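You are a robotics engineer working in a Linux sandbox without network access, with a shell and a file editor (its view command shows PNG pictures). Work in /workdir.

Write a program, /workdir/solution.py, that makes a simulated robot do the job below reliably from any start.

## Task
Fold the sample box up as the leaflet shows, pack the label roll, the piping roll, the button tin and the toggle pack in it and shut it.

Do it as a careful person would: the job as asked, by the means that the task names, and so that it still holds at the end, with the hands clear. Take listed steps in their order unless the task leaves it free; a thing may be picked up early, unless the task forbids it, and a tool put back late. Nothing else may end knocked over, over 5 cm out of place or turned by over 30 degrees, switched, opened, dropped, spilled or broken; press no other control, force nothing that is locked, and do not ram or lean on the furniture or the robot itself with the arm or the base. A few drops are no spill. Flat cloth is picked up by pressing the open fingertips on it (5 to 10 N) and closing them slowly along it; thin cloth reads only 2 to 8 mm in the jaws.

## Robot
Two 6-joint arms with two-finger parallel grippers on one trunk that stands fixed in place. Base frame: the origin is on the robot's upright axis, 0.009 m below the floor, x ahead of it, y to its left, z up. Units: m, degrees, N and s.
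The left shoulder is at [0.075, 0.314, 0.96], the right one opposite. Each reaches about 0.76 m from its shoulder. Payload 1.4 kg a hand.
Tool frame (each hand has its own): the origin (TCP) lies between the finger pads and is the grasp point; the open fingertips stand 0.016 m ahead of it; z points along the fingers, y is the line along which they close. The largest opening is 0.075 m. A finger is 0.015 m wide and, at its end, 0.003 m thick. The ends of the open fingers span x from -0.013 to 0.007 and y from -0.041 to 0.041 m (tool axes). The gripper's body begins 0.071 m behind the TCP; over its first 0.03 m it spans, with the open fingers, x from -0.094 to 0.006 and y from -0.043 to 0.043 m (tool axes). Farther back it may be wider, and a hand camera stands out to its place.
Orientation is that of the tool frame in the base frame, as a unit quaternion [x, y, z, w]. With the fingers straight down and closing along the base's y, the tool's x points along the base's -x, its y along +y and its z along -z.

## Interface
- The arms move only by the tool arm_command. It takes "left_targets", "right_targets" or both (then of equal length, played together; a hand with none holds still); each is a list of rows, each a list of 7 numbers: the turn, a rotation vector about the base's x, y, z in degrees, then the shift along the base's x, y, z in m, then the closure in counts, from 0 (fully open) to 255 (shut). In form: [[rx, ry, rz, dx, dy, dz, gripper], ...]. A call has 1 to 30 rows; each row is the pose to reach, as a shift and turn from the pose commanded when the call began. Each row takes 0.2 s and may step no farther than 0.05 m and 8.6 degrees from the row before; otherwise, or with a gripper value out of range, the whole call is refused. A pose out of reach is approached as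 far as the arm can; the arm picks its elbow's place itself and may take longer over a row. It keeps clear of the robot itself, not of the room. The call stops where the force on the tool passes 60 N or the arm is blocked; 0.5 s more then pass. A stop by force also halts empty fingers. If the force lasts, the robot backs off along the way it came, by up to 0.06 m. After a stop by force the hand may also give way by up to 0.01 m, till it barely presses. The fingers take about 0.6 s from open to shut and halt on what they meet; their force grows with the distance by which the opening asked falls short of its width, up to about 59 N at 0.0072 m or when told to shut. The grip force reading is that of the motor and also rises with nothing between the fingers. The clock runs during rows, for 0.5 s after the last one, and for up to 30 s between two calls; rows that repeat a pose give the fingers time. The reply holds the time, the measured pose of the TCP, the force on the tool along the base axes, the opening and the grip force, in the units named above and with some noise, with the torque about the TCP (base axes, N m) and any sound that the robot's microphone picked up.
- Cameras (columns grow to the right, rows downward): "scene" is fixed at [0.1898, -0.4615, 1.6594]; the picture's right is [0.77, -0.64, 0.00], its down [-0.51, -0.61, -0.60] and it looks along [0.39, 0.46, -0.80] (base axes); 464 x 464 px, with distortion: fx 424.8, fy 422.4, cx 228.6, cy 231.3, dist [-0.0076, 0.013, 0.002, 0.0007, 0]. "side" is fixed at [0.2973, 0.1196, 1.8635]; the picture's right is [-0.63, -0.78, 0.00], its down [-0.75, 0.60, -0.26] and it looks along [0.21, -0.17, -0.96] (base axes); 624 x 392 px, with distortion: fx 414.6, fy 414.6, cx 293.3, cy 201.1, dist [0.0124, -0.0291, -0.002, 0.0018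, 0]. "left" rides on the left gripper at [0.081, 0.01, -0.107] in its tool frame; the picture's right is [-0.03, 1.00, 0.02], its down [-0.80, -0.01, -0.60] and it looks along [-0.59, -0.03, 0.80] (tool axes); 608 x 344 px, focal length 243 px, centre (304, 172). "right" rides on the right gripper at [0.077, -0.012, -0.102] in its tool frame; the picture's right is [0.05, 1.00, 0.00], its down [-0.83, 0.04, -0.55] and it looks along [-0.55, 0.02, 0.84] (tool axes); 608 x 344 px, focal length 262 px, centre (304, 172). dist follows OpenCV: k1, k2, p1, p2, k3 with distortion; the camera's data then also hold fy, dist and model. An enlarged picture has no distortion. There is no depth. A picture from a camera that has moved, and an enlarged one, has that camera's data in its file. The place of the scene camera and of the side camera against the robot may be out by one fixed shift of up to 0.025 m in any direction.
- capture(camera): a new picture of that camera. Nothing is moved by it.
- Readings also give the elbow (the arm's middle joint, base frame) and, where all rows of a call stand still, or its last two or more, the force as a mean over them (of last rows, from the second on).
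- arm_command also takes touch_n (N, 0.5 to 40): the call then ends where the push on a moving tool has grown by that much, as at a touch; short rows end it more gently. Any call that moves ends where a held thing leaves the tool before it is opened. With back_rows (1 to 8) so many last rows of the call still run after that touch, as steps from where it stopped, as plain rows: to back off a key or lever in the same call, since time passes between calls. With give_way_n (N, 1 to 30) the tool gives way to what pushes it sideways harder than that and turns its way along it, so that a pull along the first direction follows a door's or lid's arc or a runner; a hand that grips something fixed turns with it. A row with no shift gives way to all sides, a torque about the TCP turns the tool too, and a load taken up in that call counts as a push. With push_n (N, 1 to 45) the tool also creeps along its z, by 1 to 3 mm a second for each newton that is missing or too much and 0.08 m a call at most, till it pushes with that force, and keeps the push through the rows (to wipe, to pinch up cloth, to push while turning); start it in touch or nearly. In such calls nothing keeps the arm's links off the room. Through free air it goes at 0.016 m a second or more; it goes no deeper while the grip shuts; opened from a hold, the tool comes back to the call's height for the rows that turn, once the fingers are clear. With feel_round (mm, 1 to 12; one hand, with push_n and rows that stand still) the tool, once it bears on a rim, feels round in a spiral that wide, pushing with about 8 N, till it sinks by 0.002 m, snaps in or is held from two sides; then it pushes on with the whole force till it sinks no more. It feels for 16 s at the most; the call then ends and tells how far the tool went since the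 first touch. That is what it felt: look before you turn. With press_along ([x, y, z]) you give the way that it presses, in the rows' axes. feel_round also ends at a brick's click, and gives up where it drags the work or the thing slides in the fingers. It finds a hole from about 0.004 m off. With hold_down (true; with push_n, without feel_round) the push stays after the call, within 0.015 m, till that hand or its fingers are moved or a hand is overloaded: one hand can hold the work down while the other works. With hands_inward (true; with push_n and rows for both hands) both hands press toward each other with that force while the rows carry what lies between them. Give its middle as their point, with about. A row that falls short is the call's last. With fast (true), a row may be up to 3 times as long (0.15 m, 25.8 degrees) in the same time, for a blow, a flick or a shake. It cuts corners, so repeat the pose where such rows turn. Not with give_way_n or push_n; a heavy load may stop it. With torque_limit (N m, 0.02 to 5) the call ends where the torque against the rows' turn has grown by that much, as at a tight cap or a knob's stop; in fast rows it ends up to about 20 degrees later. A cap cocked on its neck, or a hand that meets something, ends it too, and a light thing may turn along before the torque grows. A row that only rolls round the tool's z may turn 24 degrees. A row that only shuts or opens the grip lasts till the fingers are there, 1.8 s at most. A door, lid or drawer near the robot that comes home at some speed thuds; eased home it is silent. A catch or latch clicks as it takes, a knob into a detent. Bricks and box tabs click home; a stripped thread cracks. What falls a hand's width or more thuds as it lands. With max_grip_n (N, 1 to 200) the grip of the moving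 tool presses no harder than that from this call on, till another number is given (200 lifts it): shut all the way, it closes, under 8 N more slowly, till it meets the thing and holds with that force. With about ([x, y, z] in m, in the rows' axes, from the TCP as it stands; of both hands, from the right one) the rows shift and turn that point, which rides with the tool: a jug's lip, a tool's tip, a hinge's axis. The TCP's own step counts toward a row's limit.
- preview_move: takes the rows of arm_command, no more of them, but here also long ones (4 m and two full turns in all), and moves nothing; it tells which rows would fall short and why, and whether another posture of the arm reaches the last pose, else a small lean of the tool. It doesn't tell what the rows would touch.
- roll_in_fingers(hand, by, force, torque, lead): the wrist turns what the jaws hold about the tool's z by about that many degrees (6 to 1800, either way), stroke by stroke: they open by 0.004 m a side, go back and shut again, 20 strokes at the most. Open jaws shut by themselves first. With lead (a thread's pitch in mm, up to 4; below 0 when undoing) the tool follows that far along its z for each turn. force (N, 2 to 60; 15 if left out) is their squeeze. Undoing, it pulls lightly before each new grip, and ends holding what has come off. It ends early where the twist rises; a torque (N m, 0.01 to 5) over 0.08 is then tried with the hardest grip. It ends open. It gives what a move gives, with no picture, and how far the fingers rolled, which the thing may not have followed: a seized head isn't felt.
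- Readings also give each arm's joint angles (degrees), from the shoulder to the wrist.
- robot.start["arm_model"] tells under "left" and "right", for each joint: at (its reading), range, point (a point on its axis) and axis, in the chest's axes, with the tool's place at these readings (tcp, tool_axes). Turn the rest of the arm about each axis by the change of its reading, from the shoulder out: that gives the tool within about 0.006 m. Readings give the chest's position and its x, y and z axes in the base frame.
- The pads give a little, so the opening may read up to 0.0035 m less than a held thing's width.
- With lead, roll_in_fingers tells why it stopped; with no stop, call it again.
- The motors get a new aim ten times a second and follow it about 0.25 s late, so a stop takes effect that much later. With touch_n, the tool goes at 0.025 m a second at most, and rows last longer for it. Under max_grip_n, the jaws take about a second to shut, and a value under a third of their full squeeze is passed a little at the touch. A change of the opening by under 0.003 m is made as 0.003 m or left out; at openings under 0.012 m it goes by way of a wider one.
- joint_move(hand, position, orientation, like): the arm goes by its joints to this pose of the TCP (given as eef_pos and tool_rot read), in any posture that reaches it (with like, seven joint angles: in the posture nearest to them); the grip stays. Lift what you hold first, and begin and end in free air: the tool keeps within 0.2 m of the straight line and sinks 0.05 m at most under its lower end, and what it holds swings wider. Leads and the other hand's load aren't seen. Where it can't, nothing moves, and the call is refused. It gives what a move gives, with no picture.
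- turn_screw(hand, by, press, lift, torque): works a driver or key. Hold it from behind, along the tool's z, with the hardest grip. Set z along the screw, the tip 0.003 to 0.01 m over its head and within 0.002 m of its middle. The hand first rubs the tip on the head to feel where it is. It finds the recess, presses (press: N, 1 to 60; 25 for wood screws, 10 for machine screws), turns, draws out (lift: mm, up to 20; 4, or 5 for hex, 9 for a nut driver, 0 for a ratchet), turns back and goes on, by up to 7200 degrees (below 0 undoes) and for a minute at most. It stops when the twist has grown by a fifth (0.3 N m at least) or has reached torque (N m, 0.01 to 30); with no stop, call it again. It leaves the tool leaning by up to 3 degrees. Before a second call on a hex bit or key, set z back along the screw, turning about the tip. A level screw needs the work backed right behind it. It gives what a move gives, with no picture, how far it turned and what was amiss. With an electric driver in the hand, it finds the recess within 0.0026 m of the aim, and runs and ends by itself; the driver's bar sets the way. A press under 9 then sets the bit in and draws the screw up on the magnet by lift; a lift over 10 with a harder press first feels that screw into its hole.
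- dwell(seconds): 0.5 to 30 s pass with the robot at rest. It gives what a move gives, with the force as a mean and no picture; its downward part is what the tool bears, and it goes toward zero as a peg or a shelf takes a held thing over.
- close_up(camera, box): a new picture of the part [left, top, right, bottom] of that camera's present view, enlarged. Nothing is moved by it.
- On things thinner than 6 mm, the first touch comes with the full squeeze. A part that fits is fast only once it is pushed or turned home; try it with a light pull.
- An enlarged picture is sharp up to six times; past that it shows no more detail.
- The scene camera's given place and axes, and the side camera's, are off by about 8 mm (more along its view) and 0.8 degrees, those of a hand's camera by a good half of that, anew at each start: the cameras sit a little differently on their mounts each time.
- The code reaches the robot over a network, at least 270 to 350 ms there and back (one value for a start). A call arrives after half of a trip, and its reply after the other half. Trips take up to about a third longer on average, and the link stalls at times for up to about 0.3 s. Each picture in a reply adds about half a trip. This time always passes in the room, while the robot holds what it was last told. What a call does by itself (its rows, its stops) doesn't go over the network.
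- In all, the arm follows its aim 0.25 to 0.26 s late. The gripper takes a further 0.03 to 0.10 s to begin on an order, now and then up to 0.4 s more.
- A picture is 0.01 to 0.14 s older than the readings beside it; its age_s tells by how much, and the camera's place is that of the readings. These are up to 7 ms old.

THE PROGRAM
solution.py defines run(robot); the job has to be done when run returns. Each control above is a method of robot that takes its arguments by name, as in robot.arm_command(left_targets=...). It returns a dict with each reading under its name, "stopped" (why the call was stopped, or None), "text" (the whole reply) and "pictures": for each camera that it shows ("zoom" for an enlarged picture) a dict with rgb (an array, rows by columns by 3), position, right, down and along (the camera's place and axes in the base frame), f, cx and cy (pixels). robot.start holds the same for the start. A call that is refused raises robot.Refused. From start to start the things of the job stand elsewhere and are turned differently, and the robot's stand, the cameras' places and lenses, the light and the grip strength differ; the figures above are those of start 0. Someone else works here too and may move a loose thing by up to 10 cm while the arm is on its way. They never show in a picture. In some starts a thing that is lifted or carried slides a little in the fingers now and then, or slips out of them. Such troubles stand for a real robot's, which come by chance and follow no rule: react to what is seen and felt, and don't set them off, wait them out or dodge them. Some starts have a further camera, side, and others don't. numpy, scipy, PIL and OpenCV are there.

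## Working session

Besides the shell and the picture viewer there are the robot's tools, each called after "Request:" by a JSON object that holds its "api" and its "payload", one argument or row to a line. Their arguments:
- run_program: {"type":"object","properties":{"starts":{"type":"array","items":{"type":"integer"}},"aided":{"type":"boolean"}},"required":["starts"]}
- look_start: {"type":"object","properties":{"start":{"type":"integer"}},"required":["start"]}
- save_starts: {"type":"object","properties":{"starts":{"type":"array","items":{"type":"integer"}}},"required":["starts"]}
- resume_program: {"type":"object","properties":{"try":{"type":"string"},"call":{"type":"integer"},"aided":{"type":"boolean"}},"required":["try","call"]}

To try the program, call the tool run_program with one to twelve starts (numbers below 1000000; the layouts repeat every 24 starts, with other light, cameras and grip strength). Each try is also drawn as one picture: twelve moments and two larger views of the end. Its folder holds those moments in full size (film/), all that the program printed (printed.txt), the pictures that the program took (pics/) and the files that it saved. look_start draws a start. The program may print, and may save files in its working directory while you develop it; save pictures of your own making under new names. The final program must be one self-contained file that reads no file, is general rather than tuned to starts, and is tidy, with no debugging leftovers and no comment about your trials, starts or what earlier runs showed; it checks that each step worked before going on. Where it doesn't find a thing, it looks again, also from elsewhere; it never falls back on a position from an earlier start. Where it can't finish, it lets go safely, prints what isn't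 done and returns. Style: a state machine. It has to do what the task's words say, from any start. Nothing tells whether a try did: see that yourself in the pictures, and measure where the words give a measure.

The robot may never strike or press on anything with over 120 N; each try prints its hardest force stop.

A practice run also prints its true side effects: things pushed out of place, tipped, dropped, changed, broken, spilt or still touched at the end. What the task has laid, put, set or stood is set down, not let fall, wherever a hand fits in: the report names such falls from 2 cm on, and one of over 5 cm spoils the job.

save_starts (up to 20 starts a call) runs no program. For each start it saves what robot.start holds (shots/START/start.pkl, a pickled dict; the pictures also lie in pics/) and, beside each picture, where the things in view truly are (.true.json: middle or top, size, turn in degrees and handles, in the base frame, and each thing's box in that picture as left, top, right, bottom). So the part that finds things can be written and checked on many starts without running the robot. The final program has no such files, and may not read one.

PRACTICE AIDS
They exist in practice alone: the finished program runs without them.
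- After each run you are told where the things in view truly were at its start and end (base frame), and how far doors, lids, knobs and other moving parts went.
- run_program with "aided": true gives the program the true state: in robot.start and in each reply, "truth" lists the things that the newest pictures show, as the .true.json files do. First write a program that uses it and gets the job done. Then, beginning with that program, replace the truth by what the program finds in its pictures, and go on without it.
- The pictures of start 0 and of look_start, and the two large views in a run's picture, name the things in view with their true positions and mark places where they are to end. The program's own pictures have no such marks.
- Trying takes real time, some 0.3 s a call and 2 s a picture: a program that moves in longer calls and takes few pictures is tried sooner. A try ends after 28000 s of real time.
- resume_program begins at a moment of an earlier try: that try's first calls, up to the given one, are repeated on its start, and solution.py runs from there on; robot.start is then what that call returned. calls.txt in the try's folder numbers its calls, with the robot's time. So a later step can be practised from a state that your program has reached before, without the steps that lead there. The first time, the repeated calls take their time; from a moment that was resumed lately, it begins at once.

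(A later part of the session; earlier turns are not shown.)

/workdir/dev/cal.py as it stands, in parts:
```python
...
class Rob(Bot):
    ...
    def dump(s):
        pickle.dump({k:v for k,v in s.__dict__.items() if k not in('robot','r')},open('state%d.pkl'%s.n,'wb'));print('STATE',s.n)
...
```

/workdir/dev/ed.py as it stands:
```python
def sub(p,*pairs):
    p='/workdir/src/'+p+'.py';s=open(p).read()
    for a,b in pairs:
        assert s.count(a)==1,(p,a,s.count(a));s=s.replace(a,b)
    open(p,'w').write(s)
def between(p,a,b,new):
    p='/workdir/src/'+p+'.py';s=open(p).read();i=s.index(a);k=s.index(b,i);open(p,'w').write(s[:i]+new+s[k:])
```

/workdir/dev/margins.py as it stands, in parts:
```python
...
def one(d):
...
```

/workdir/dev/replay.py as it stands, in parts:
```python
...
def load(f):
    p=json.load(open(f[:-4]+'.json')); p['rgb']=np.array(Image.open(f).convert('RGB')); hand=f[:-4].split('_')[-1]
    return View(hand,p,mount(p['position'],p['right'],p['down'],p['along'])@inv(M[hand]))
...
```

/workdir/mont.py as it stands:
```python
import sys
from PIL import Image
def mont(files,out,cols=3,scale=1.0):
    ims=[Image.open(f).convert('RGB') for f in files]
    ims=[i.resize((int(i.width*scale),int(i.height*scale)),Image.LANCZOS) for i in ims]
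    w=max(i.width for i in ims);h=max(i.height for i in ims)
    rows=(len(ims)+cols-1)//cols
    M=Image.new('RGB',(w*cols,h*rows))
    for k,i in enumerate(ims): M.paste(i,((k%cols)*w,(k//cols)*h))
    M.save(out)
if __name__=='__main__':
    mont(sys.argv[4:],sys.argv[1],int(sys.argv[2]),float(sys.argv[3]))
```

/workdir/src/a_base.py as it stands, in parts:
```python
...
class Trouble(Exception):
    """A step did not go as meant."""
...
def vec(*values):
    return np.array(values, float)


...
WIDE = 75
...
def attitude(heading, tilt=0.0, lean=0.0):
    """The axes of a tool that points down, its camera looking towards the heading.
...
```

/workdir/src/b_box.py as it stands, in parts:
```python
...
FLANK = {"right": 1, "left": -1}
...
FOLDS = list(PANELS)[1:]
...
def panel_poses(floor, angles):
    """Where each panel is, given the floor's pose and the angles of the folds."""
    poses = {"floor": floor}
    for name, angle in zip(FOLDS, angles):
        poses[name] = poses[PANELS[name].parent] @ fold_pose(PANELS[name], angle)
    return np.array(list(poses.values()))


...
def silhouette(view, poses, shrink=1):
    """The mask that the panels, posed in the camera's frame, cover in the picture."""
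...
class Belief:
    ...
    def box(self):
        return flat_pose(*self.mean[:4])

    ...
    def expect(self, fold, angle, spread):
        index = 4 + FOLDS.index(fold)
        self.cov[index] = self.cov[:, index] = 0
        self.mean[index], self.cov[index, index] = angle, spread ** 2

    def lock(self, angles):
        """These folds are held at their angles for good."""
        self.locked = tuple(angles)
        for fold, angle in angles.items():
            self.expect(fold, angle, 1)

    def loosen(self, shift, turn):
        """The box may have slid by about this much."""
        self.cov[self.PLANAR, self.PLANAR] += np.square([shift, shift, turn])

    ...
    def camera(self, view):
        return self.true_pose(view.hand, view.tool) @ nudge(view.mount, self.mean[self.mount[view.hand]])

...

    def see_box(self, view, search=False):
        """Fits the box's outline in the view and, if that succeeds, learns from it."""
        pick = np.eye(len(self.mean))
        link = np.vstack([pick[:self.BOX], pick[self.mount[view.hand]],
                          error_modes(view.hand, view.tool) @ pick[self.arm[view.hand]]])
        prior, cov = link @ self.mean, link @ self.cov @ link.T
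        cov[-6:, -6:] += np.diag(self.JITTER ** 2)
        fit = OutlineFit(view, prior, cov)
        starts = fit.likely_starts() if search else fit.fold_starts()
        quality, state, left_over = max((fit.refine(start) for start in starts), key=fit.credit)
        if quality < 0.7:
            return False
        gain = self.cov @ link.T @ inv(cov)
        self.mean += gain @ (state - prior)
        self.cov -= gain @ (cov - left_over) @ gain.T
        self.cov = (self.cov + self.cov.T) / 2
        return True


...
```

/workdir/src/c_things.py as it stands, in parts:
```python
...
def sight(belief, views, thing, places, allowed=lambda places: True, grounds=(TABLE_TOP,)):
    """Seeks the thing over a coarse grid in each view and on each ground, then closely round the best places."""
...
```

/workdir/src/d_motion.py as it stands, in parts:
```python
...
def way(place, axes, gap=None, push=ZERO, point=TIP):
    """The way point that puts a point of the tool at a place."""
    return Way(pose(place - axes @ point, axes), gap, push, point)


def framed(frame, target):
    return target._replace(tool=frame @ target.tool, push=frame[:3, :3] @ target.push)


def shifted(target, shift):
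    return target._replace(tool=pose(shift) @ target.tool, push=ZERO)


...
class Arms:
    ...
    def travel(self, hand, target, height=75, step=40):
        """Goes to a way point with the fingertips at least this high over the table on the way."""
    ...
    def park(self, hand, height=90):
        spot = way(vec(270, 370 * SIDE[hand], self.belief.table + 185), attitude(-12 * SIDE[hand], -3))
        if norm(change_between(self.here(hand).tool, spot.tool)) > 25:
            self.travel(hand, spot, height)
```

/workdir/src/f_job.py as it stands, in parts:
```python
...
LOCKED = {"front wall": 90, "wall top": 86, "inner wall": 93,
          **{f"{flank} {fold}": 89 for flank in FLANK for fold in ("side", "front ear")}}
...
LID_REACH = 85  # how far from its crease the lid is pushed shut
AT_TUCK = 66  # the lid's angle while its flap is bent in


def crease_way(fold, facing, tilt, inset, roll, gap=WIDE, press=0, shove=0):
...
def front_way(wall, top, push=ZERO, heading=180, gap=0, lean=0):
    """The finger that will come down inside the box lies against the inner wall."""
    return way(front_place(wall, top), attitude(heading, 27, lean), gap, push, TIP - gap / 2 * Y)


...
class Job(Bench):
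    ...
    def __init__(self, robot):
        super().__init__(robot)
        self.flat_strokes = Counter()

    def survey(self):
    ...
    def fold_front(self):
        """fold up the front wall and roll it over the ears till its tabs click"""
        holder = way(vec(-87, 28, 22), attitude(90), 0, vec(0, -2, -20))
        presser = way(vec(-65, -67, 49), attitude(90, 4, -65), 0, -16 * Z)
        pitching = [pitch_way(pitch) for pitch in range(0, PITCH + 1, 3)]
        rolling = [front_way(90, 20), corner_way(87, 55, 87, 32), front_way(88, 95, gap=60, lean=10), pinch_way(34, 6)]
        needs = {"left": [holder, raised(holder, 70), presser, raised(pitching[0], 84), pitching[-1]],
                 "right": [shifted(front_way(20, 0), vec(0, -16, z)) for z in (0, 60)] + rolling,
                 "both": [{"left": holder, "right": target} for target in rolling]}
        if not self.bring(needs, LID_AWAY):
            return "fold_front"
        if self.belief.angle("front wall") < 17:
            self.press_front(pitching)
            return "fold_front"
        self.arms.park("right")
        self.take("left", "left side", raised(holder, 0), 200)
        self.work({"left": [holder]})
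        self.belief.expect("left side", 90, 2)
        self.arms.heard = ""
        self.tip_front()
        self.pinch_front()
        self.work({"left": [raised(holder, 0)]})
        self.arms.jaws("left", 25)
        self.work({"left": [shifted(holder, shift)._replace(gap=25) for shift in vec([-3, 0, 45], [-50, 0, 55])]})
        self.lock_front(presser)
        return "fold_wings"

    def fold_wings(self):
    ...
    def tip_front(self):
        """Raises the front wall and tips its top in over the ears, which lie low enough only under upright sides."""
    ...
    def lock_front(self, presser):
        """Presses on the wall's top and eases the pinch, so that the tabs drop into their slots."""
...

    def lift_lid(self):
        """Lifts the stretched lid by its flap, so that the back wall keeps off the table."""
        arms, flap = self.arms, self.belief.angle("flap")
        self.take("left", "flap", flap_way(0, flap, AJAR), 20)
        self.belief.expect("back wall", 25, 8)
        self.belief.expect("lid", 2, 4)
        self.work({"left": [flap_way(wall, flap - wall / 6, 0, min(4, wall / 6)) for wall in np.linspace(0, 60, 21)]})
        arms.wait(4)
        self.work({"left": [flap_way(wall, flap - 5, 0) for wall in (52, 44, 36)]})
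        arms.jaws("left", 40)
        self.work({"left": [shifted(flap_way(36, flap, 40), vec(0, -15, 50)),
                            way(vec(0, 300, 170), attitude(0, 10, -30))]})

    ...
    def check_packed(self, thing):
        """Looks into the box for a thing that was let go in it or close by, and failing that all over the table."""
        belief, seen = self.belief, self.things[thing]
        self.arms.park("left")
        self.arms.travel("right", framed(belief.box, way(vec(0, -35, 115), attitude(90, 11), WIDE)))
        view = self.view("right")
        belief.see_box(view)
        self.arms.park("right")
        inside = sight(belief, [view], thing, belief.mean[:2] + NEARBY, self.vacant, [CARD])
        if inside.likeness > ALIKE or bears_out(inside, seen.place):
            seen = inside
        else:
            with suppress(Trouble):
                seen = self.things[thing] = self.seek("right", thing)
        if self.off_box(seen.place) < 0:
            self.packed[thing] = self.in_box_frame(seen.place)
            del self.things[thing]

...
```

```bash
cd /workdir && cat src/e_bench.py | head -330
```

```text
# ----------------------------------------------------------------------------------- handling things

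# Where the box is best worked on: x, y, yaw.
LID_AWAY, LID_ASLANT, LID_LEFT, LID_NEAR = vec([410, 30, -90], [400, 0, -50], [390, -50, 0], [480, 20, 50])
WORK_CENTRE, WORK_WIDTH, WORK_DEPTH = vec(430, 30), 660, 480
LOOKOUTS = (300, 370, 185, 35, -12), (300, 370, 185, -35, -12), (330, 200, 230, -20, 10)
NEARBY = grid((0, 0), (150, 150), 3)
EASY, AJAR = 5, 40
LIGHT_GRIP = 7
EMPTY = 8  # the jaws hold no thing where they close further
ALIKE, FAINT = 0.53, 0.35  # the least likeness that tells a thing from the others, and from bare ground
# Where the right half of the flat blank's rim can be pushed: x, y and the bearing of the push.
RIM = ((132, -95, 180), (134, -45, 180), (134, 5, 180), (134, 55, 180), (132, 92, 180), (121, 200, 180),
       (114, 121.5, -90), (114, 155, 150), (101, 236, -110), (45, 290, -90), (0, 290, -90),
       (108, -127, 90), (48, -171.5, 90), (0, -169, 90))
BLANK_MIDDLE, BLANK_SPREAD = vec(0, 55), 130  # of its weight
Grasp = namedtuple("Grasp", "target tilt endwise")


def backed(target, distance):
    return shifted(target, -distance * target.tool[:3, 2])


def approach(grip):
    """From where, above the box's walls, the fingers come straight down to a grip."""
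    return backed(grip, (apply(grip.tool, TIP)[2] - 78) / grip.tool[2, 2])


def bears_out(seen, place):
    """Whether a sighting confirms that a thing is at a place, which takes less likeness than finding it anew."""
    return seen.likeness > FAINT and norm(seen.place - place) < 20


def drift(start, place, push):
    """The states through which the flat blank slides, 10 mm at a time, under a steady push at a place of it."""
    lever = turned(place - BLANK_MIDDLE, -push)[1]
    yaws = start[2] - np.degrees(10 * lever / (BLANK_SPREAD ** 2 + lever ** 2)) * np.arange(11)
    steps = turned(vec(10, 0) / (1 + (lever / BLANK_SPREAD) ** 2), yaws + push)
    places = np.cumsum(steps, 0) - turned(BLANK_MIDDLE, yaws)
    return np.c_[start[:2] + places - places[0], yaws]


class Bench:
    """Looks at the table, and moves the box and the things to where the hands can work on them."""

    def __init__(self, robot):
        self.belief = Belief()
        self.arms = Arms(robot, self.belief)
        self.desk, self.calibrated, self.moved_from = None, set(), []
        self.things, self.taken_at, self.packed = {}, {}, {}

    def view(self, hand):
        view = self.arms.view(hand)
        if hand not in self.calibrated and self.arms.gap(hand) > 70:
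            if self.belief.see_fingertips(view, self.arms.gap(hand)):
                self.calibrated.add(hand)
        return view

    def view_from(self, hand, x, y, height, heading, tilt, lean=0):
        """A view from a place that is given for the left hand, and mirrored for the right one."""
        side = SIDE[hand]
        self.arms.travel(hand, way(vec(x, side * y, self.belief.table + height),
                                   attitude(side * heading, tilt, side * lean), 0 if hand in self.calibrated else WIDE))
        return self.view(hand)

    def look_round(self):
        """Finds the box, the table's edges, the leaflet's stand and the things."""
        arms, belief, views, found = self.arms, self.belief, [], 0
        for hand in sorted(SIDE, key=lambda hand: -SIDE[hand] * arms.read(hand)[1, 3]):
            arms.park(hand)
        for hand in SIDE:
            for spot in ((290, 130, 190, -15, -8), (400, 150, 110, -30, 20, -30), (370, 80, 110, 0, 25, 25)):
                views.append(self.view_from(hand, *spot))
                found += found and belief.see_box(views[-1]) or belief.see_box(views[-1], search=True)
            for spot in ((410, 280, 170, -90, -15), (350, 200, 170, 65, -10), (270, 370, 185, 0, -12)):
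                views.append(self.view_from(hand, *spot))
                found += found and belief.see_box(views[-1])
        if found < 6:
            self.belief = arms.belief = Belief()
            self.calibrated.clear()
            raise Trouble("the box is not to be seen")
        self.desk = Desk(belief, views)
        self.things = {thing: self.spot(thing, views) for thing in THINGS}

    def spot(self, thing, views):
        """Where the views show the thing, anywhere on the table but among what stands along its back."""
        seen = sight(self.belief, views, thing, grid((430, 0), (330, 660), 3),
                     lambda places: self.on_table(places) & (self.desk.depth(places) < WORK_DEPTH))
        if seen.likeness < ALIKE:
            raise Trouble(f"the {thing} is not to be seen")
        return seen

    def seek(self, hand, thing):
        """Looks for the thing on the hand's half of the table, and then on the other half."""
        for each in (hand, OTHER[hand]):
            self.arms.park(OTHER[each], self.headroom())
            self.arms.park(each, self.headroom())
            with suppress(Trouble):
                return self.spot(thing, [self.view_from(each, *spot) for spot in LOOKOUTS])
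        raise Trouble(f"the {thing} is not to be seen")

    def in_box_frame(self, places):
        return turned(places - self.belief.mean[:2], -self.belief.mean[3])

    def off_box(self, places):
        """How far places lie outside the box's walls; far, as long as it has none."""
        return outside_box(self.in_box_frame(places), (85, 70)) + 100 * (not self.raised_sides())

    def on_table(self, places):
        return np.min([self.desk.support(places), self.desk.clearance(places), self.off_box(places)], 0) > 10

    def vacant(self, places):
        """Whether places in the box have room for a thing."""
        gaps = [norm(self.in_box_frame(places) - taken, axis=-1) / 2 for taken in self.packed.values()]
        return np.min([-self.off_box(places), *gaps], 0) > 14

    def headroom(self):
        """How high over the table the fingertips pass everything."""
        return 215 if self.belief.angle("back wall") > 10 else 90

    def look(self, hand):
        """Finds the box from where the hand is, trusting less and less that it is as it was."""
        view, belief = self.view(hand), self.belief
        belief.unsettle([flank + " side" for flank in FLANK], 4)
        if belief.see_box(view):
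            return
        for shift, turn, search in ((8, 3, False), (40, 12, True)):
            belief.unsettle(FOLDS, 5)
            belief.loosen(shift, turn)
            if belief.see_box(view, search):
                return
        raise Trouble("the box is not where it was")

    def find_box(self):
        """Looks for the box from high up, with either hand."""
        self.belief.loosen(15, 6)
        self.belief.unsettle(FOLDS, 5)
        found = False
        for hand in SIDE:
            view = self.view_from(hand, 270, 160, 215, -25, -8)
            found = self.belief.see_box(view) or self.belief.see_box(view, search=True) or found
            self.arms.park(hand)
            if not found:
                self.belief.loosen(50, 20)
        if not found:
            raise Trouble("the box is not to be seen")

    def let_go(self):
        """Puts back a thing that is held, and draws both hands off the work, as far as they are able to."""
        arms, mishaps = self.arms, (Trouble, self.arms.robot.Refused)
        for hand in SIDE:
            with suppress(*mishaps):
                arms.go({hand: [arms.here(hand)]})
        for hand in sorted(SIDE, key=lambda hand: -arms.read(hand)[2, 3]):
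            with suppress(*mishaps):
                if hand in self.taken_at and arms.gap(hand) > EMPTY:
                    arms.travel(hand, raised(self.taken_at[hand], 30), 65)
                    arms.go({hand: [self.taken_at[hand]]}, step=10)
                self.taken_at.pop(hand, None)
                here = arms.here(hand)
                if self.tip(hand)[2] < 150:
                    arms.jaws(hand, min(WIDE, arms.gap(hand) + 30 * (arms.gap(hand) > 1)))
                    with suppress(Trouble):
                        arms.go({hand: [backed(here, 65)]}, step=15)
                arms.park(hand, self.headroom())

    def on_box(self, paths):
        return {hand: [framed(self.belief.box, target) for target in path] for hand, path in paths.items()}

    def work(self, paths, **options):
        """Goes through way points that are given in the box frame."""
        self.arms.go(self.on_box(paths), **options)

    def tip(self, hand, point=TIP):
        """Where the fingertips are in the box frame."""
        return apply(inv(self.belief.box) @ self.arms.here(hand).tool, point)

    def visit(self, hand, target):
        """Takes the hand to a way point in the box frame and looks from there."""
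        for _ in range(3):
            self.arms.travel(hand, framed(self.belief.box, target))
            self.look(hand)
            if norm(change_between(self.arms.here(hand).tool, self.belief.box @ target.tool)) < 25:
                return
        raise Trouble(f"the {hand} hand does not get to the box")

    def visit_alone(self, hand, target):
        self.arms.park(OTHER[hand])
        self.visit(hand, target)

    def hold(self, hand, target):
        """Pins the box down with the fingertips."""
        self.visit_alone(hand, raised(target, 70))
        self.work({hand: [raised(target, 15), target._replace(push=-3 * Z)]}, step=12)
        self.arms.go({hand: [self.arms.here(hand, target.push)]})

    def take(self, hand, fold, grip, force=25):
        """Takes a raised panel by its faces, coming down along them."""
        self.visit(hand, approach(grip)._replace(gap=AJAR))
        self.work({hand: [grip._replace(gap=AJAR)]}, step=12)
        if not 1 < self.arms.jaws(hand, 0, force) < 7:
            self.belief.unsettle([fold], 25)
            raise Trouble(f"the {fold} is not between the fingers")

    def release(self, hand, grip):
        self.arms.jaws(hand, max(AJAR, self.arms.aim[hand].gap))
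        self.visit(hand, raised(grip, 92 - apply(grip.tool, TIP)[2]))

    def ease(self, hand, target, frames=np.eye(4)):
        """The hand's room at a way point: degrees to a joint's stop, or as much for 3 mm to an obstacle.

        A hand that presses down needs the table under both fingers, and is commanded nearer to the robot's body.
        One that presses hard is steady only near its shoulder, and while its wrist is hardly twisted.
        """
        tools, press = frames @ target.tool, max(0, -target.push[2])
        corners = HAND_CORNERS @ np.swapaxes(tools[..., :3, :3], -1, -2) + tools[..., None, :3, 3]
        places = corners[..., :2]
        free = np.min([self.desk.clearance(places), norm(places - SHOULDER[hand][:2], axis=-1) - 85,
                       outside_box(corners[..., ::2] - press * vec(1.5, 2.5), BODY) - BODY_MARGIN], (0, -1))
        if press:
            free = np.minimum(free, self.desk.support(places[..., :2, :]).min(-1))
        if press > 25:
            free = np.min([free, 75 - 1.5 * abs(joints_for(hand, tools)[..., 5]),
                           485 - norm(tools[..., :2, 3] - SHOULDER[hand][:2], axis=-1)], 0)
        return np.minimum(slack(hand, tools), free / 3)

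    def ease_of(self, needs, boxes=None):
        """The least room on the way points, given in the box frame, of either hand and of both at once."""
        boxes = self.belief.box if boxes is None else boxes
        rooms = [self.ease(hand, target, boxes) for hand in SIDE for target in needs.get(hand, ())]
        rooms += [space_between(*(boxes @ pair[hand].tool for hand in SIDE)) / 3 - 9 for pair in needs.get("both", ())]
        return np.min(rooms, 0)

    def apart(self, places, but=None):
        """How far places lie from the things on the table, but for one."""
        return np.min([np.full(places.shape[:-1], 100), *(norm(places - seen.place, axis=-1) - THING_RADIUS
                                                          for thing, seen in self.things.items() if thing != but)], 0)

    def crowding(self, states):
        """By how much the box, at each x, y and yaw, comes too near to other things or to the table's edge."""
        outline = edge_points(panel_poses(np.eye(4), self.belief.mean[4:]), slice(None, None, 10))[:, :2]
        places = states[..., None, :2] + turned(outline, states[..., 2:])
        free = np.min([self.desk.clearance(places), places[..., 0] - 90, self.apart(places)], (0, -1))
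        footing = PANELS["floor"].outline[:, :2] * (1 if len(self.packed) == len(THINGS) else 0.2)
        support = self.desk.support(states[..., None, :2] + turned(footing, states[..., 2:])).min(-1)
        return np.maximum(0, 25 - free) + np.maximum(0, 30 - support)

    def boxes_at(self, states):
        return flat_pose(states[..., 0], states[..., 1], self.belief.mean[2], states[..., 2])

    def bring(self, needs, usual):
        """Moves the box, unless the hands can reach these way points where it is. Tells whether they can."""
        def comfort(states):
            return np.minimum(self.ease_of(needs, self.boxes_at(states)), 14) - self.crowding(states) / 2

        goal = optimise(lambda states: comfort(states) - norm((states - usual) / [60, 60, 20], axis=-1),
                        usual, vec(110, 150, 40), 150)
        now = self.belief.mean[Belief.PLANAR]
        if comfort(now) > min(EASY, comfort(goal) - 3) and abs(wrap(now[2] - goal[2])) < 35:
            return True
        stuck = sum(norm(now - state) < 10 for state in self.moved_from) > 1
        if stuck and self.ease_of(needs) > 0:
            return True
        self.moved_from.append(now)
        if self.raised_sides():
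            self.carry(self.route(now, goal))
        else:
            self.shove(lambda states: comfort(states) - norm((states - goal) / [10, 10, 4], axis=-1))
        return False

    def route(self, start, goal):
        """The states through which the box gets to the goal, swerving round what is in its way."""
        parts = np.linspace(0, 1, 17)[:, None]

        def routes(swerves, end):
            return start + parts * (end - start) + swerves[..., None, :] * np.sqrt(4 * parts * (1 - parts))

        def merit(states):
            astray = np.maximum(0, norm(states[..., :2] - WORK_CENTRE, axis=-1) - 100)
            efforts = norm(np.diff(states, axis=-2), axis=-1) * (1 + (astray[..., 1:] + astray[..., :-1]) / 20)
            return -self.crowding(states).sum(-1) - efforts.sum(-1) / 10

        turn = wrap(goal[2] - start[2])
        ends = [vec(*goal[:2], start[2] + by) for by in (turn - 360, turn, turn + 360) if abs(by) < 220]
        return max((routes(optimise(lambda swerves: merit(routes(swerves, end)), ZERO, vec(100, 150, 20), 30), end)
                    for end in ends), key=merit)

    def raised_sides(self):
        return [flank for flank in FLANK if self.belief.angle(flank + " side") > 55]

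    def carry(self, route):
        """Slides the box as far along the route as one grip on a raised side allows."""
        arms, belief, boxes, sides = self.arms, self.belief, self.boxes_at(route), self.raised_sides()
        if belief.angle("back wall") < 10:
            grips = product(SIDE, [vec(88 * FLANK[side], 0, 22) for side in sides], (-90, 90), (-12, 0, 12, 25, 34))
        else:
            grips = product(["right"], [vec(87 * FLANK[side], -40, 28) for side in sides], [90], (0, 12, 25))
        options = []
        for hand, place, heading, tilt in grips:
            grip = way(place, attitude(heading, tilt))
            room = np.minimum(self.ease(hand, grip, boxes), self.ease(hand, raised(grip, 70), boxes) + 3)
            room = np.minimum.accumulate(np.minimum(room, self.ease(hand, approach(grip), boxes[0]) + 3))
            count = np.count_nonzero(room > EASY)
            if count == len(route) or count and norm(route[count - 1] - route[0]) > 10:
                options.append(((tilt < 30, count, room[count - 1] - abs(tilt) / 3), count, hand, grip))
        if not options:
            raise Trouble("the box cannot be moved")
        _, count, hand, grip = max(options, key=lambda option: option[0])

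        arms.park(OTHER[hand])
        self.take(hand, "right side" if grip.tool[0, 3] > 0 else "left side", grip)
        belief.mean[Belief.PLANAR] = route[count - 1]
        belief.loosen(8, 4)
        for side in sides:
            belief.expect(side + " side", belief.angle(side + " side"), 2)
        arms.go({hand: [framed(box, grip)._replace(push=-Z) for box in boxes[1:count]]}, step=15)
        self.release(hand, grip)

    def shove(self, merit):
        """Pushes the flat blank by its rim, the shut fingertips on the table, as far as one push does any good."""
        belief, options = self.belief, []
        for (x, y, push), sense, hand, tilt in product(RIM, (1, -1), SIDE, (-10, 5, 20, 35)):
            place, push = vec(sense * x, y, -HALF_CARD), 90 + sense * (push - 90)
            route = drift(belief.mean[Belief.PLANAR], place[:2], push)
            boxes, onward = self.boxes_at(route), vec(cos(push), sin(push), 0)
            heading = bearing(*(apply(belief.box, place) - SHOULDER[hand])[:2]) - belief.mean[3]
            touch = way(place - 3 * onward, attitude(heading, tilt), 0, 2 * onward - 3 * Z)
            start = shifted(touch, -12 * onward)
            room = np.minimum(self.ease(hand, touch, boxes), self.ease(hand, raised(start, 70), boxes) + 3)
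            count = np.count_nonzero(np.minimum.accumulate(room) > 3)
```

```bash
cd /workdir && cat dev/replay.py; cat dev/margins.py; ls runs/136_start4023/pics | tr '\n' ' ' | cut -c1-3000; cat runs/136_start4023/printed.txt
```

```text
import sys,json,glob,os; sys.path.insert(0,'/workdir')
from solution import *
from PIL import Image
np.set_printoptions(precision=1,suppress=True,linewidth=200)
def mount(p,r,d,a):
    u,_,v=np.linalg.svd(np.c_[r,d,a]); return pose(1000*vec(*p),u@v)
M={'left':mount([0.081,0.01,-0.107],[-0.03,1,0.02],[-0.8,-0.01,-0.6],[-0.59,-0.03,0.8]),'right':mount([0.077,-0.012,-0.102],[0.05,1,0],[-0.83,0.04,-0.55],[-0.55,0.02,0.84])}
def load(f):
    p=json.load(open(f[:-4]+'.json')); p['rgb']=np.array(Image.open(f).convert('RGB')); hand=f[:-4].split('_')[-1]
    return View(hand,p,mount(p['position'],p['right'],p['down'],p['along'])@inv(M[hand]))
def open_box(x,y,z,yaw):
    b=Belief(); b.mean[:4]=x,y,z,yaw; b.cov[:4,:4]=np.diag(np.square([15,15,3,6.]))
    b.lock(LOCKED)
    for f,a,s in (('left back ear',90,2),('right back ear',90,2),('back wall',48,8),('lid',12,8),('flap',65,5),('left wing',96,4),('right wing',96,4)): b.expect(f,a,s)
    return b
import sys; sys.path.insert(0,'/workdir/dev')
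from replay import *
import solution,pickle
from multiprocessing import Pool
class R: start={h+k:v for h in SIDE for k,v in (('_tool_rot',[0,1,0,0]),('_eef_pos',[.3,0,1]))}
def one(d):
    cv2.setNumThreads(1)
    fs=[f for f in sorted(glob.glob(d+'/pics/*.png')) if not os.path.basename(f).startswith('000')][:12]
    views=[load(f) for f in fs]; it=iter(views); j=Job(R); j.arms.park=lambda *a:None
    def vf(hand,*a):
        v=next(it); assert v.hand==hand
        if hand not in j.calibrated: j.belief.see_fingertips(v,75); j.calibrated.add(hand)
        return v
    j.view_from=vf
    try: j.look_round()
    except Trouble as e: return d+' '+str(e)
    pickle.dump((j.belief,j.desk,j.things,fs),open('/tmp/sv_%s.pkl'%os.path.basename(d),'wb'))
    out=os.path.basename(d)
    for t in THINGS:
        s=j.things[t]
        f=sight(j.belief,views,t,grid((430,0),(330,660),3),lambda p:j.on_table(p)&(j.desk.depth(p)<WORK_DEPTH)&(norm(p-s.place,axis=-1)>45)) if t in('label roll','toggle pack') else None
        out+=' | %s %.2f'%(t[:3],s.likeness)
        if f: out+=' vs %.2f %s%s'%(f.likeness,f.place.astype(int),''.join(o[:3] for o in THINGS if norm(j.things[o].place-f.place)<40))
    return out
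if __name__=='__main__':
    for r in Pool(2).imap(one,sorted(sum((glob.glob('/workdir/runs/%s_*'%n) for n in sys.argv[1:]),[]))): print(r,flush=True)
000_left.json 000_left.png 000_right.json 000_right.png 000_scene.json 000_scene.png 000_side.json 000_side.png 005_left.json 005_left.png 008_left.json 008_left.png 010_left.json 010_left.png 014_left.json 014_left.png 017_left.json 017_left.png 019_left.json 019_left.png 022_right.json 022_right.png 024_right.json 024_right.png 027_right.json 027_right.png 030_right.json 030_right.png 033_right.json 033_right.png 035_right.json 035_right.png 038_left.json 038_left.png 051_left.json 051_left.png 054_left.json 054_left.png 066_left.json 066_left.png 070_right.json 070_right.png 076_right.json 076_right.png 080_left.json 080_left.png 091_left.json 091_left.png 102_left.json 102_left.png 111_left.json 111_left.png 119_left.json 119_left.png 122_left.json 122_left.png 128_left.json 128_left.png 132_right.json 132_right.png 142_right.json 142_right.png 151_right.json 151_right.png 159_right.json 159_right.png 167_right.json 167_right.png 169_right.json 169_right.png 175_right.json 175_right.png 178_right.json 178_right.png 182_left.json 182_left.png 192_left.json 192_left.png 203_right.json 203_right.png 207_left.json 207_left.png 213_left.json 213_left.png 215_left.json 215_left.png 220_right.json 220_right.png 230_right.json 230_right.png 241_left.json 241_left.png 243_left.json 243_left.png 251_left.json 251_left.png 253_left.json 253_left.png 259_right.json 259_right.png 326_left.json 326_left.png 329_right.json 329_right.png 332_left.json 332_left.png 335_left.json 335_left.png 343_left.json 343_left.png 345_left.json 345_left.png 351_left.json 351_left.png 354_left.json 354_left.png 359_right.json 359_right.png 423_left.json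 423_left.png 426_right.json 426_right.png 430_left.json 430_left.png 435_right.json 435_right.png 490_right.json 490_right.png 493_left.json 493_left.png 499_left.json 499_left.png 502_left.json 502_left.png 508_left.json 508_left.png 510_left.json 510_left.png 520_left.json 520_left.png 527_left.json 527_left.png 535_left.json 535_left.png 538_right.json 538_right.png 544_right.json 544_right.png 547_left.json 547_left.png 557_left.json 557_left.png 564_left.json 564_left.png 571_left.json 571_left.png 575_right.json 575_right.png 581_right.json 581_right.png 584_left.json 584_left.png 593_left.json 593_left.png 601_left.json 601_left.png 608_left.json 608_left.png 611_right.json 611_right.png 615_left.json 615_left.png 624_right.json 624_right.png 625_left.json 625_left.png 628_right.json 628_right.png 633_left.json 633_left.png 651_right.json 651_right.png 652_left.json 652_left.png 655_right.json 655_right.png 661_right.json 661_right.png 664_left.json 664_left.png 673_right.json 673_right.png 679_left.json 679_left.png 683_right.json 683_right.png 686_left.json 686_left.png 694_right.json 694_right.png 701_left.json 701_left.png 705_right.json 705_right.png 708_right.json 708_right.png 716_left.json 716_left.png 722_right.json 722_right.png 725_right.json 725_right.png 728_right.json 728_right.png 731_right.json 731_ri
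While trying to fold up the front wall and roll it over the ears till its tabs click: the front wall's tabs did not click.
While trying to fold up the front wall and roll it over the ears till its tabs click: the front wall's tabs did not click.
```

```bash
cd /workdir && python3 mont.py /tmp/m1.png 2 1 runs/136_start4023/pics/{326_left,329_right,426_right,490_right}.png runs/140_start4023/274.png runs/136_start4023/pics/493_left.png; grep -l lock_front runs/*/log.txt | tr '\n' ' '
```

```text
runs/092_start0/log.txt runs/093_start0/log.txt runs/094_start1/log.txt runs/094_start2/log.txt runs/094_start3/log.txt runs/095_start0/log.txt runs/095_start2/log.txt runs/095_start4/log.txt runs/095_start5/log.txt runs/095_start6/log.txt runs/099_start0/log.txt runs/099_start3/log.txt runs/099_start8/log.txt runs/102_start0/log.txt runs/102_start10/log.txt runs/102_start7/log.txt runs/102_start9/log.txt runs/103_start0/log.txt runs/103_start1/log.txt runs/103_start11/log.txt runs/103_start8/log.txt runs/110_start0/log.txt runs/110_start2/log.txt runs/110_start31/log.txt runs/110_start4/log.txt runs/110_start5/log.txt runs/110_start6/log.txt runs/116_start25/log.txt runs/116_start27/log.txt runs/116_start28/log.txt runs/116_start33/log.txt runs/116_start55/log.txt runs/117_start24/log.txt runs/117_start26/log.txt runs/117_start29/log.txt runs/117_start30/log.txt runs/117_start32/log.txt runs/117_start34/log.txt runs/117_start35/log.txt runs/118_start30/log.txt runs/118_start34/log.txt runs/118_start49/log.txt runs/118_start50/log.txt runs/118_start51/log.txt runs/118_start52/log.txt runs/118_start53/log.txt runs/137_start4023/log.txt runs/140_start4023/log.txt 
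```

View /tmp/m1.png

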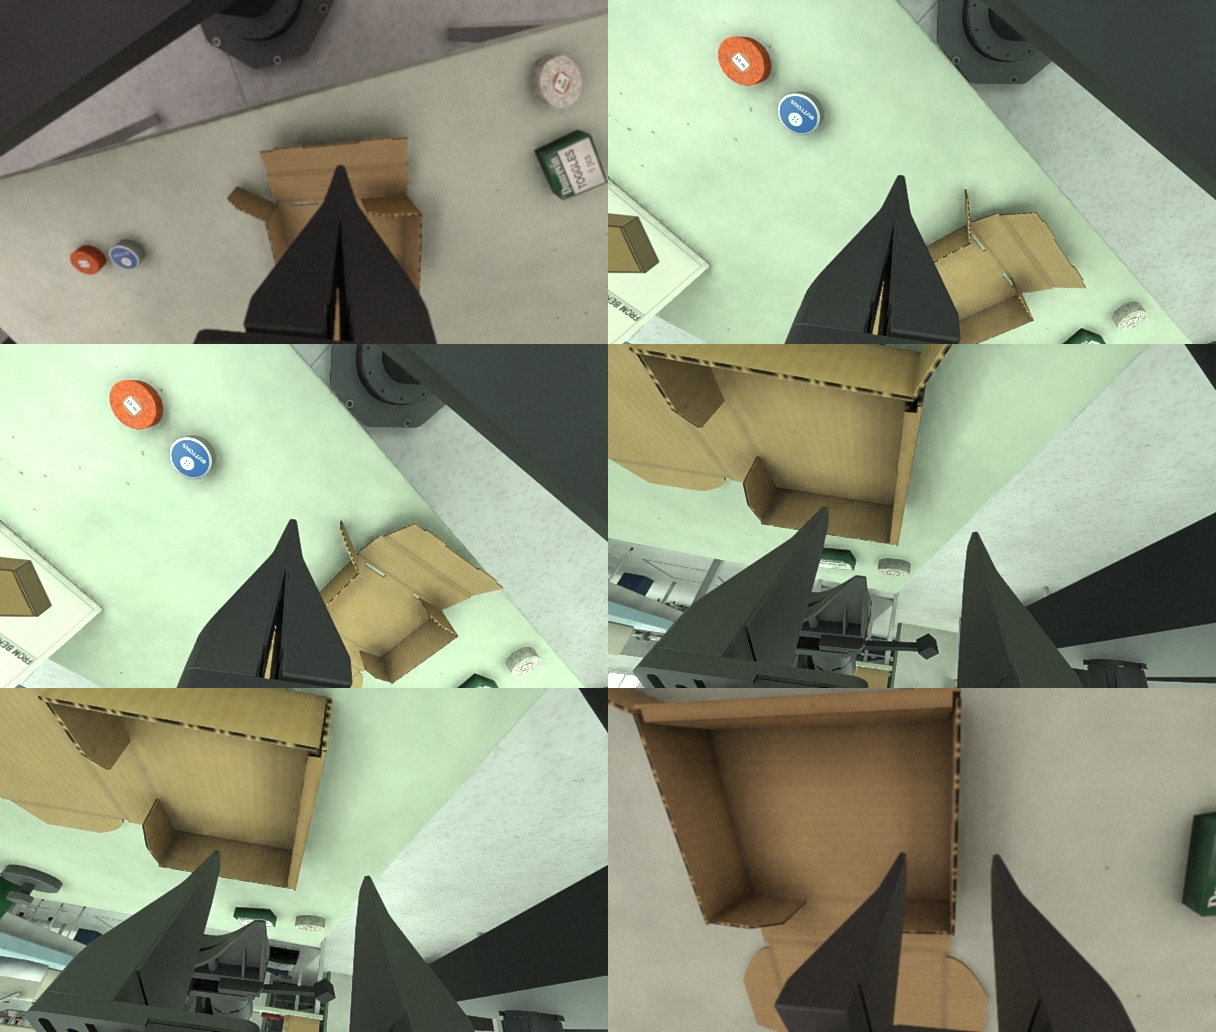

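```bash
cd /workdir && cat > /tmp/e1.py <<'EOF'
import sys; sys.path[:0]=['dev']
from ed import *
sub('b_box',('''    def see_box(self, view, search=False):
''','''    def card_share(self, view, fold, angle):
        """How much is card of the part of the view that the box would cover only with the fold at this angle."""
        floor, angles = inv(self.camera(view)) @ self.box, self.mean[4:self.BOX].copy()
        usual = binary_dilation(silhouette(view, panel_poses(floor, angles)), iterations=5)
        angles[FOLDS.index(fold)] = angle
        part = silhouette(view, panel_poses(floor, angles)) & ~usual & ~view.dark
        return np.count_nonzero(part & view.card) / max(np.count_nonzero(part), 200)

    def see_box(self, view, search=False):
'''))
sub('f_job',('''AT_TUCK = 66  # the lid's angle while its flap is bent in
''','''AT_TUCK = 66  # the lid's angle while its flap is bent in
OVERHEAD = way(vec(0, -35, 115), attitude(90, 11), WIDE)
'''),
('''        """fold up the front wall and roll it over the ears till its tabs click"""
''','''        """fold up the front wall and roll it over the ears till its tabs click"""
        if self.front_tried:
            self.check_ears()
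        if self.belief.locked:
            return "fold_wings"
'''),
('''"right": [shifted(front_way(20, 0), vec(0, -16, z)) for z in (0, 60)] + rolling,''',
 '''"right": [shifted(front_way(20, 0), vec(0, -16, z)) for z in (0, 60)] + rolling + [OVERHEAD],'''),
('''        self.arms.heard = ""
        self.tip_front()
''','''        self.arms.heard, self.front_tried = "", True
        self.tip_front()
'''),
('''        self.lock_front(presser)
        return "fold_wings"
''','''        self.lock_front(presser)
        return "fold_front"
'''),
('''        self.flat_strokes = Counter()
''','''        self.flat_strokes, self.front_tried = Counter(), False
'''),
('''    def lift_lid(self):
''','''    def check_ears(self):
        """Looks that no front ear has been swept out past the front wall."""
        view = self.overview()
        for flank, angle in product(FLANK, range(-100, 10, 5)):
            if self.belief.card_share(view, f"{flank} front ear", angle) > 0.7:
                raise Trouble(f"the {flank} front ear stands outside the box")
        self.front_tried = False

    def overview(self):
        """A view from above the box."""
        self.arms.park("left")
        self.arms.travel("right", framed(self.belief.box, OVERHEAD))
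        view = self.view("right")
        self.belief.see_box(view)
        self.arms.park("right")
        return view

    def lift_lid(self):
'''),
('''        self.arms.park("left")
        self.arms.travel("right", framed(belief.box, way(vec(0, -35, 115), attitude(90, 11), WIDE)))
        view = self.view("right")
        belief.see_box(view)
        self.arms.park("right")
        inside = sight(belief, [view], thing,''','''        inside = sight(belief, [self.overview()], thing,'''))
EOF
python3 /tmp/e1.py; grep -n "import" src/a_base.py; cat src/d_motion.py | sed -n '/^class Arms/,$p'
```

```text
6:import re
7:from collections import Counter, namedtuple
8:from contextlib import suppress
9:from itertools import product
11:import cv2
12:import numpy as np
13:from numpy.linalg import inv, norm
14:from scipy.ndimage import gaussian_filter1d, map_coordinates
15:from scipy.spatial.transform import Rotation
class Arms:
    """Moves the soft arms along true poses, allowing for joint friction and for the forces wanted."""

    def __init__(self, robot, belief):
        self.robot, self.belief = robot, belief
        self.reply = robot.start
        self.command = {hand: self.read(hand) for hand in SIDE}
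        self.aim = {hand: Way(self.read(hand), WIDE, ZERO, TIP) for hand in SIDE}
        self.heard, self.stopped_at = "", {}

    def call(self, control, **arguments):
        reply = getattr(self.robot, control)(**arguments)
        self.heard += "".join(line for line in reply["text"].splitlines() if "heard" in line)
        if "left_eef_pos" in reply:
            self.reply = reply
        return reply

    def read(self, hand):
        axes = Rotation.from_quat(self.reply[hand + "_tool_rot"]).as_matrix()
        return pose(1000 * vec(*self.reply[hand + "_eef_pos"]), axes)

    def gap(self, hand):
        return 1000 * self.reply[hand + "_finger_gap"]

    def unbent(self, hand):
        """What the hand would read where it is, if its load did not bend the links."""
        joints = joints_for(hand, self.read(hand))
        return chain(hand, joints - FLEX * giving(hand, joints, self.aim[hand]))[0]

    def here(self, hand, push=ZERO):
        """The way point at which the hand is now."""
        return Way(self.belief.true_pose(hand, self.unbent(hand)), None, push, self.aim[hand].point)

    def view(self, hand):
        return View(hand, self.call("capture", camera=hand)["pictures"][hand], self.read(hand))

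    def wait(self, seconds):
        self.call("dwell", seconds=seconds)

    def jaws(self, hand, gap, force=200):
        """Opens or shuts the jaws on the spot and gives the opening that they come to."""
        self.aim[hand] = self.aim[hand]._replace(gap=gap)
        self.play([{hand: (self.command[hand], gap)}], max_grip_n=force)
        return self.gap(hand)

    def go(self, paths, step=25, turn=5, rest=1, **options):
        """Takes each hand through its way points; two hands keep time with each other."""
        aims = {hand: [self.aim[hand]] for hand in paths}
        for targets in zip(*paths.values()):
            legs = {}
            for hand, target in zip(paths, targets):
                start = aims[hand][-1]
                tool = self.belief.reading_for(hand, target.tool)
                legs[hand] = start, target._replace(tool=tool, gap=start.gap if target.gap is None else target.gap)
            count = max(max(strides(start.tool, end.tool, step, turn), int(norm(end.push - start.push) / 2.5))
                        for start, end in legs.values())
            for (hand, (start, end)), part in product(legs.items(), np.arange(1, count + 1) / count):
                aims[hand].append(Way(blend(start.tool, end.tool, part), start.gap + part * (end.gap - start.gap),
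                                      start.push + part * (end.push - start.push), end.point))
        commands = [self.commands_for(hand, path[1:]) for hand, path in aims.items()]
        rows = [dict(zip(aims, row)) for row in zip(*commands)]
        self.aim.update({hand: path[-1] for hand, path in aims.items()})
        self.play(rows + rows[-1:] * rest, **options)

    def follow(self, paths, limit):
        """Goes through way points against a load, of up to limit, that it learns from how the hands lag."""
        for targets in zip(*paths.values()):
            pushed = {}
            for hand, target in zip(paths, targets):
                aim, read = self.aim[hand], self.unbent(hand)
                arms = levers(hand, joints_for(hand, read), aim.point)
                give = 1000 * arms.T @ (arms / JOINT_STIFFNESS[:, None])
                push = aim.push + 0.7 * np.linalg.solve(give, apply(aim.tool, aim.point) - apply(read, aim.point))
                pushed[hand] = [target._replace(push=push * limit / max(limit, norm(push)))]
            self.go(pushed, step=6)

    def commands_for(self, hand, aims):
        """The commands under which the joints come to these aims against their friction and the load."""
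        commands, last, sense = [], joints_for(hand, self.read(hand)), np.zeros(6)
        least = min(0, slack(hand, self.aim[hand].tool), slack(hand, self.read(hand))) - 2
        for aim in aims:
            if slack(hand, aim.tool) < least:
                raise Trouble(f"the {hand} hand cannot reach its work")
            joints = joints_for(hand, aim.tool)
            load = giving(hand, joints, aim)
            joints += FLEX * load
            moved = abs(joints - last) > 0.1
            sense[moved], last[moved] = np.sign(joints - last)[moved], joints[moved]
            friction = vec(0.3, 0.3, 0.62, 0.5, 0.55, 0.5)
            friction += abs(weight_torques(hand, joints)) * vec(0, 0.11, 0, 0.4, 0, 0)
            lead = sense * friction + load - vec(0, 0.17, 0.13, 0, 0, 0)
            commands.append((chain(hand, np.clip(joints + lead, *JOINT_RANGE))[0], aim.gap))
        return commands

    def play(self, rows, **options):
        """Sends rows of commanded poses and openings, and takes them up again after a stop."""
        stops = 0
        pressing = {hand: (self.command[hand], aim.gap) for hand, aim in self.aim.items() if aim.push.any()}
        while rows:
            rows = self.divided(rows, *((15, 3) if stops else (49, 7.5)))
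            targets = {hand + "_targets": [self.row(hand, *row[hand]) for row in rows[:30]] for hand in rows[0]}
            reply = self.call("arm_command", **targets, **options)
            short = re.search(r"out of reach.*?row (\d+).*?short by ([\d.]+) m and ([\d.]+) degrees", reply["text"])
            if not reply["stopped"] and "out of reach" not in reply["text"]:
                self.command.update({hand: tool for hand, (tool, _) in rows[:30][-1].items()})
                rows = rows[30:]
                continue
            stops += 1
            self.stopped_at = {hand: self.read(hand) for hand in SIDE}
            for hand in SIDE:
                self.settle(hand)
            if stops > 3 or short and (float(short[2]) > 0.005 or float(short[3]) > 5):
                self.aim.update({hand: Way(self.read(hand), self.aim[hand].gap, ZERO, TIP) for hand in SIDE})
                raise Trouble("an arm could not follow its path")
            stopped_in = next((int(word) for word in str(reply["stopped"]).split() if word.isdigit()), 1)
            rows = [{**pressing, **row} for row in rows[int(short[1]) if short else min(stopped_in, len(rows)) - 1:]]

    def divided(self, rows, step, turn):
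        result, last = [], dict(self.command)
        for row in rows:
            count = max(strides(last[hand], tool, step, turn) for hand, (tool, _) in row.items())
            result += [{hand: (blend(last[hand], tool, part), gap) for hand, (tool, gap) in row.items()}
                       for part in np.arange(1, count + 1) / count]
            last = {hand: tool for hand, (tool, _) in row.items()}
        return result

    def row(self, hand, tool, gap):
        change = change_between(self.command[hand], tool)
        return np.r_[change[3:], change[:3] / 1000, 255 * np.clip(1 - gap / WIDE, 0, 1)].tolist()

    def settle(self, hand):
        """Makes the pose that the hand reads its commanded one."""
        tool = self.command[hand] = self.read(hand)
        with suppress(self.robot.Refused):
            self.call("joint_move", hand=hand, position=(tool[:3, 3] / 1000).tolist(),
                      orientation=Rotation.from_matrix(tool[:3, :3]).as_quat().tolist(),
                      like=self.reply[hand + "_joint angles"])

    def reaches(self, hand, target):
        return slack(hand, self.belief.reading_for(hand, target.tool)) > -1

    def lifted(self, hand, target, height):
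        """The way point raised by this much, or as far as the arm reaches."""
        higher = (raised(target, by) for by in np.arange(height, 0, -10))
        return next((each for each in higher if self.reaches(hand, each)), raised(target, 0))

    def travel(self, hand, target, height=75, step=40):
        """Goes to a way point with the fingertips at least this high over the table on the way."""
        if not self.aim[hand].push.any() and strides(self.read(hand), self.aim[hand].tool, 10, 3) > 1:
            self.settle(hand)
        start = self.here(hand)
        level = self.belief.table + height
        ends = [self.lifted(hand, end, level - apply(end.tool, TIP)[2]) for end in (start, target)]
        lowest = min(end.tool[2, 3] for end in ends)
        tools = [chain(hand, joints)[0] for joints in np.linspace(*[joints_for(hand, end.tool) for end in ends], 7)]
        swing = [self.lifted(hand, target._replace(tool=tool), lowest - tool[2, 3]) for tool in tools[1:]]
        self.go({hand: [start, ends[0], *swing, target]}, step=step, turn=7)

    def park(self, hand, height=90):
        spot = way(vec(270, 370 * SIDE[hand], self.belief.table + 185), attitude(-12 * SIDE[hand], -3))
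        if norm(change_between(self.here(hand).tool, spot.tool)) > 25:
            self.travel(hand, spot, height)
```

```bash
cd /workdir && sed -i 's/from scipy.ndimage import gaussian_filter1d, map_coordinates/from scipy.ndimage import binary_dilation, gaussian_filter1d, map_coordinates/' src/a_base.py && sed -i 's/range(-100, 10, 5)/range(-100, -10, 5)/' src/f_job.py && ./build final && grep -n "capture" runs/136_start4023/calls.txt | sed -n '46,64p' | cut -c1-100; ls runs/136_start4023/pics/*.png | grep -v 000_ | sed -n '46,64p' | tr '\n' ' '; ls /tmp/sv_136* 2>/dev/null; cat dev/peek.py
```

```text
218:218 691.6 s capture
282:282 823.0 s capture
285:285 831.7 s capture
288:288 842.2 s capture
290:290 847.2 s capture
298:298 870.1 s capture
300:300 875.1 s capture
306:306 890.7 s capture
308:308 895.1 s capture
313:313 907.7 s capture
375:375 1033.1 s capture
378:378 1042.3 s capture
381:381 1050.2 s capture
386:386 1061.7 s capture
439:439 1167.8 s capture
442:442 1178.0 s capture
448:448 1193.5 s capture
451:451 1205.5 s capture
457:457 1220.5 s capture
runs/136_start4023/pics/259_right.png runs/136_start4023/pics/326_left.png runs/136_start4023/pics/329_right.png runs/136_start4023/pics/332_left.png runs/136_start4023/pics/335_left.png runs/136_start4023/pics/343_left.png runs/136_start4023/pics/345_left.png runs/136_start4023/pics/351_left.png runs/136_start4023/pics/354_left.png runs/136_start4023/pics/359_right.png runs/136_start4023/pics/423_left.png runs/136_start4023/pics/426_right.png runs/136_start4023/pics/430_left.png runs/136_start4023/pics/435_right.png runs/136_start4023/pics/490_right.png runs/136_start4023/pics/493_left.png runs/136_start4023/pics/499_left.png runs/136_start4023/pics/502_left.png runs/136_start4023/pics/508_left.png import numpy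 as np,cv2
from PIL import Image
def run(robot):
    s=robot.start;print(*[(h[0],np.round(1000*np.array(s[h+'_eef_pos'])).tolist(),s[h+'_finger_gap']) for h in('left','right') if h+'_eef_pos' in s])
    ims=[];T={}
    for cam in('scene','side'):
        try: r=robot.capture(camera=cam)
        except Exception: continue
        p=r['pictures'][cam];T.update({t['name']:t for t in r.get('truth',[])})
        d=np.array([.37,0,.77])-p['position'];u,v=[p['f']*(d@p[k])/(d@p['along'])+p[c] for k,c in(('right','cx'),('down','cy'))]
        ims.append(cv2.resize(robot.close_up(camera=cam,box=[int(u-55),int(v-55),int(u+55),int(v+55)])['pictures']['zoom']['rgb'],(344,344)))
    for h in('left','right'):
        r=robot.capture(camera=h);ims.append(r['pictures'][h]['rgb']);T.update({t['name']:t for t in r.get('truth',[])})
    print(*['%s=%.0f'%(n[11:],t['now']) for n,t in T.items() if 'now' in t and abs(t['now'])>1])
    Image.fromarray(np.hstack(ims)).save('peek.png')
```

```bash
cd /workdir && cat > /tmp/t1.py <<'EOF'
import sys; sys.path[:0]=['/workdir/dev']
from margins import *
print(one('/workdir/runs/136_start4023'))
b,desk,things,fs=pickle.load(open('/tmp/sv_136_start4023.pkl','rb'))
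P='/workdir/runs/136_start4023/pics/'
import copy
out={}
for key,pics,folds in ((285,('326_left','329_right'),dict(fw=50,wt=30,iw=8)),(439,('490_right',),None)):
    c=copy.deepcopy(b); c.mean[[0,1,3]]=430,30,-98; c.loosen(15,6)
    for f in FOLDS:
        if 'ear' in f: c.expect(f,88,2)
        if f.endswith('side'): c.expect(f,84,4)
    if folds:
        for f,a in zip(('front wall','wall top','inner wall'),folds.values()): c.expect(f,a,14)
    else: c.lock(LOCKED)
    for p in pics:
        v=load(P+p+'.png'); print(p,c.see_box(v) or c.see_box(v,True),c.mean[:8])
        for fl in FLANK: print(fl,np.round([100*c.card_share(v,fl+' front ear',a) for a in range(-100,-10,5)]).astype(int))
    out[key]=c.__dict__
pickle.dump((out,desk.__dict__),open('/workdir/dev/ear_state.pkl','wb'))
print(desk.__dict__.keys())
EOF
OMP_NUM_THREADS=1 python3 /tmp/t1.py
```

```text
136_start4023 | lab 0.76 vs 0.33 [ 566 -363] | pip 0.91 | but 0.86 | tog 0.75 vs 0.35 [444  67]
326_left True [ 460.3   78.5  743.1 -108.9   13.5   27.7   -8.7   -1. ]
right [40 46 53 59 67 76 83 91 99 96 87 79 70 63 55 47 43 39]
left [0 0 0 0 0 0 0 0 0 0 0 0 0 0 0 0 0 0]
329_right True [ 460.9   79.6  743.  -108.8   16.3   15.7   -1.1   -1. ]
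right [ 0  0  0  0  0  0  4 22 22  6  1  0  0  0  0  0  0  0]
left [0 0 0 0 0 0 0 0 0 0 0 0 0 0 0 0 0 0]
490_right True [413.4  89.5 743.9 -90.9  92.6  84.8  95.   -0.5]
right [ 3  7  4 19 62 83 42 27 19 13 10  7  5  3  2  2  1  1]
left [0 0 0 0 0 0 0 0 0 0 0 0 0 0 0 0 0 0]
dict_keys(['table', 'stand'])
```

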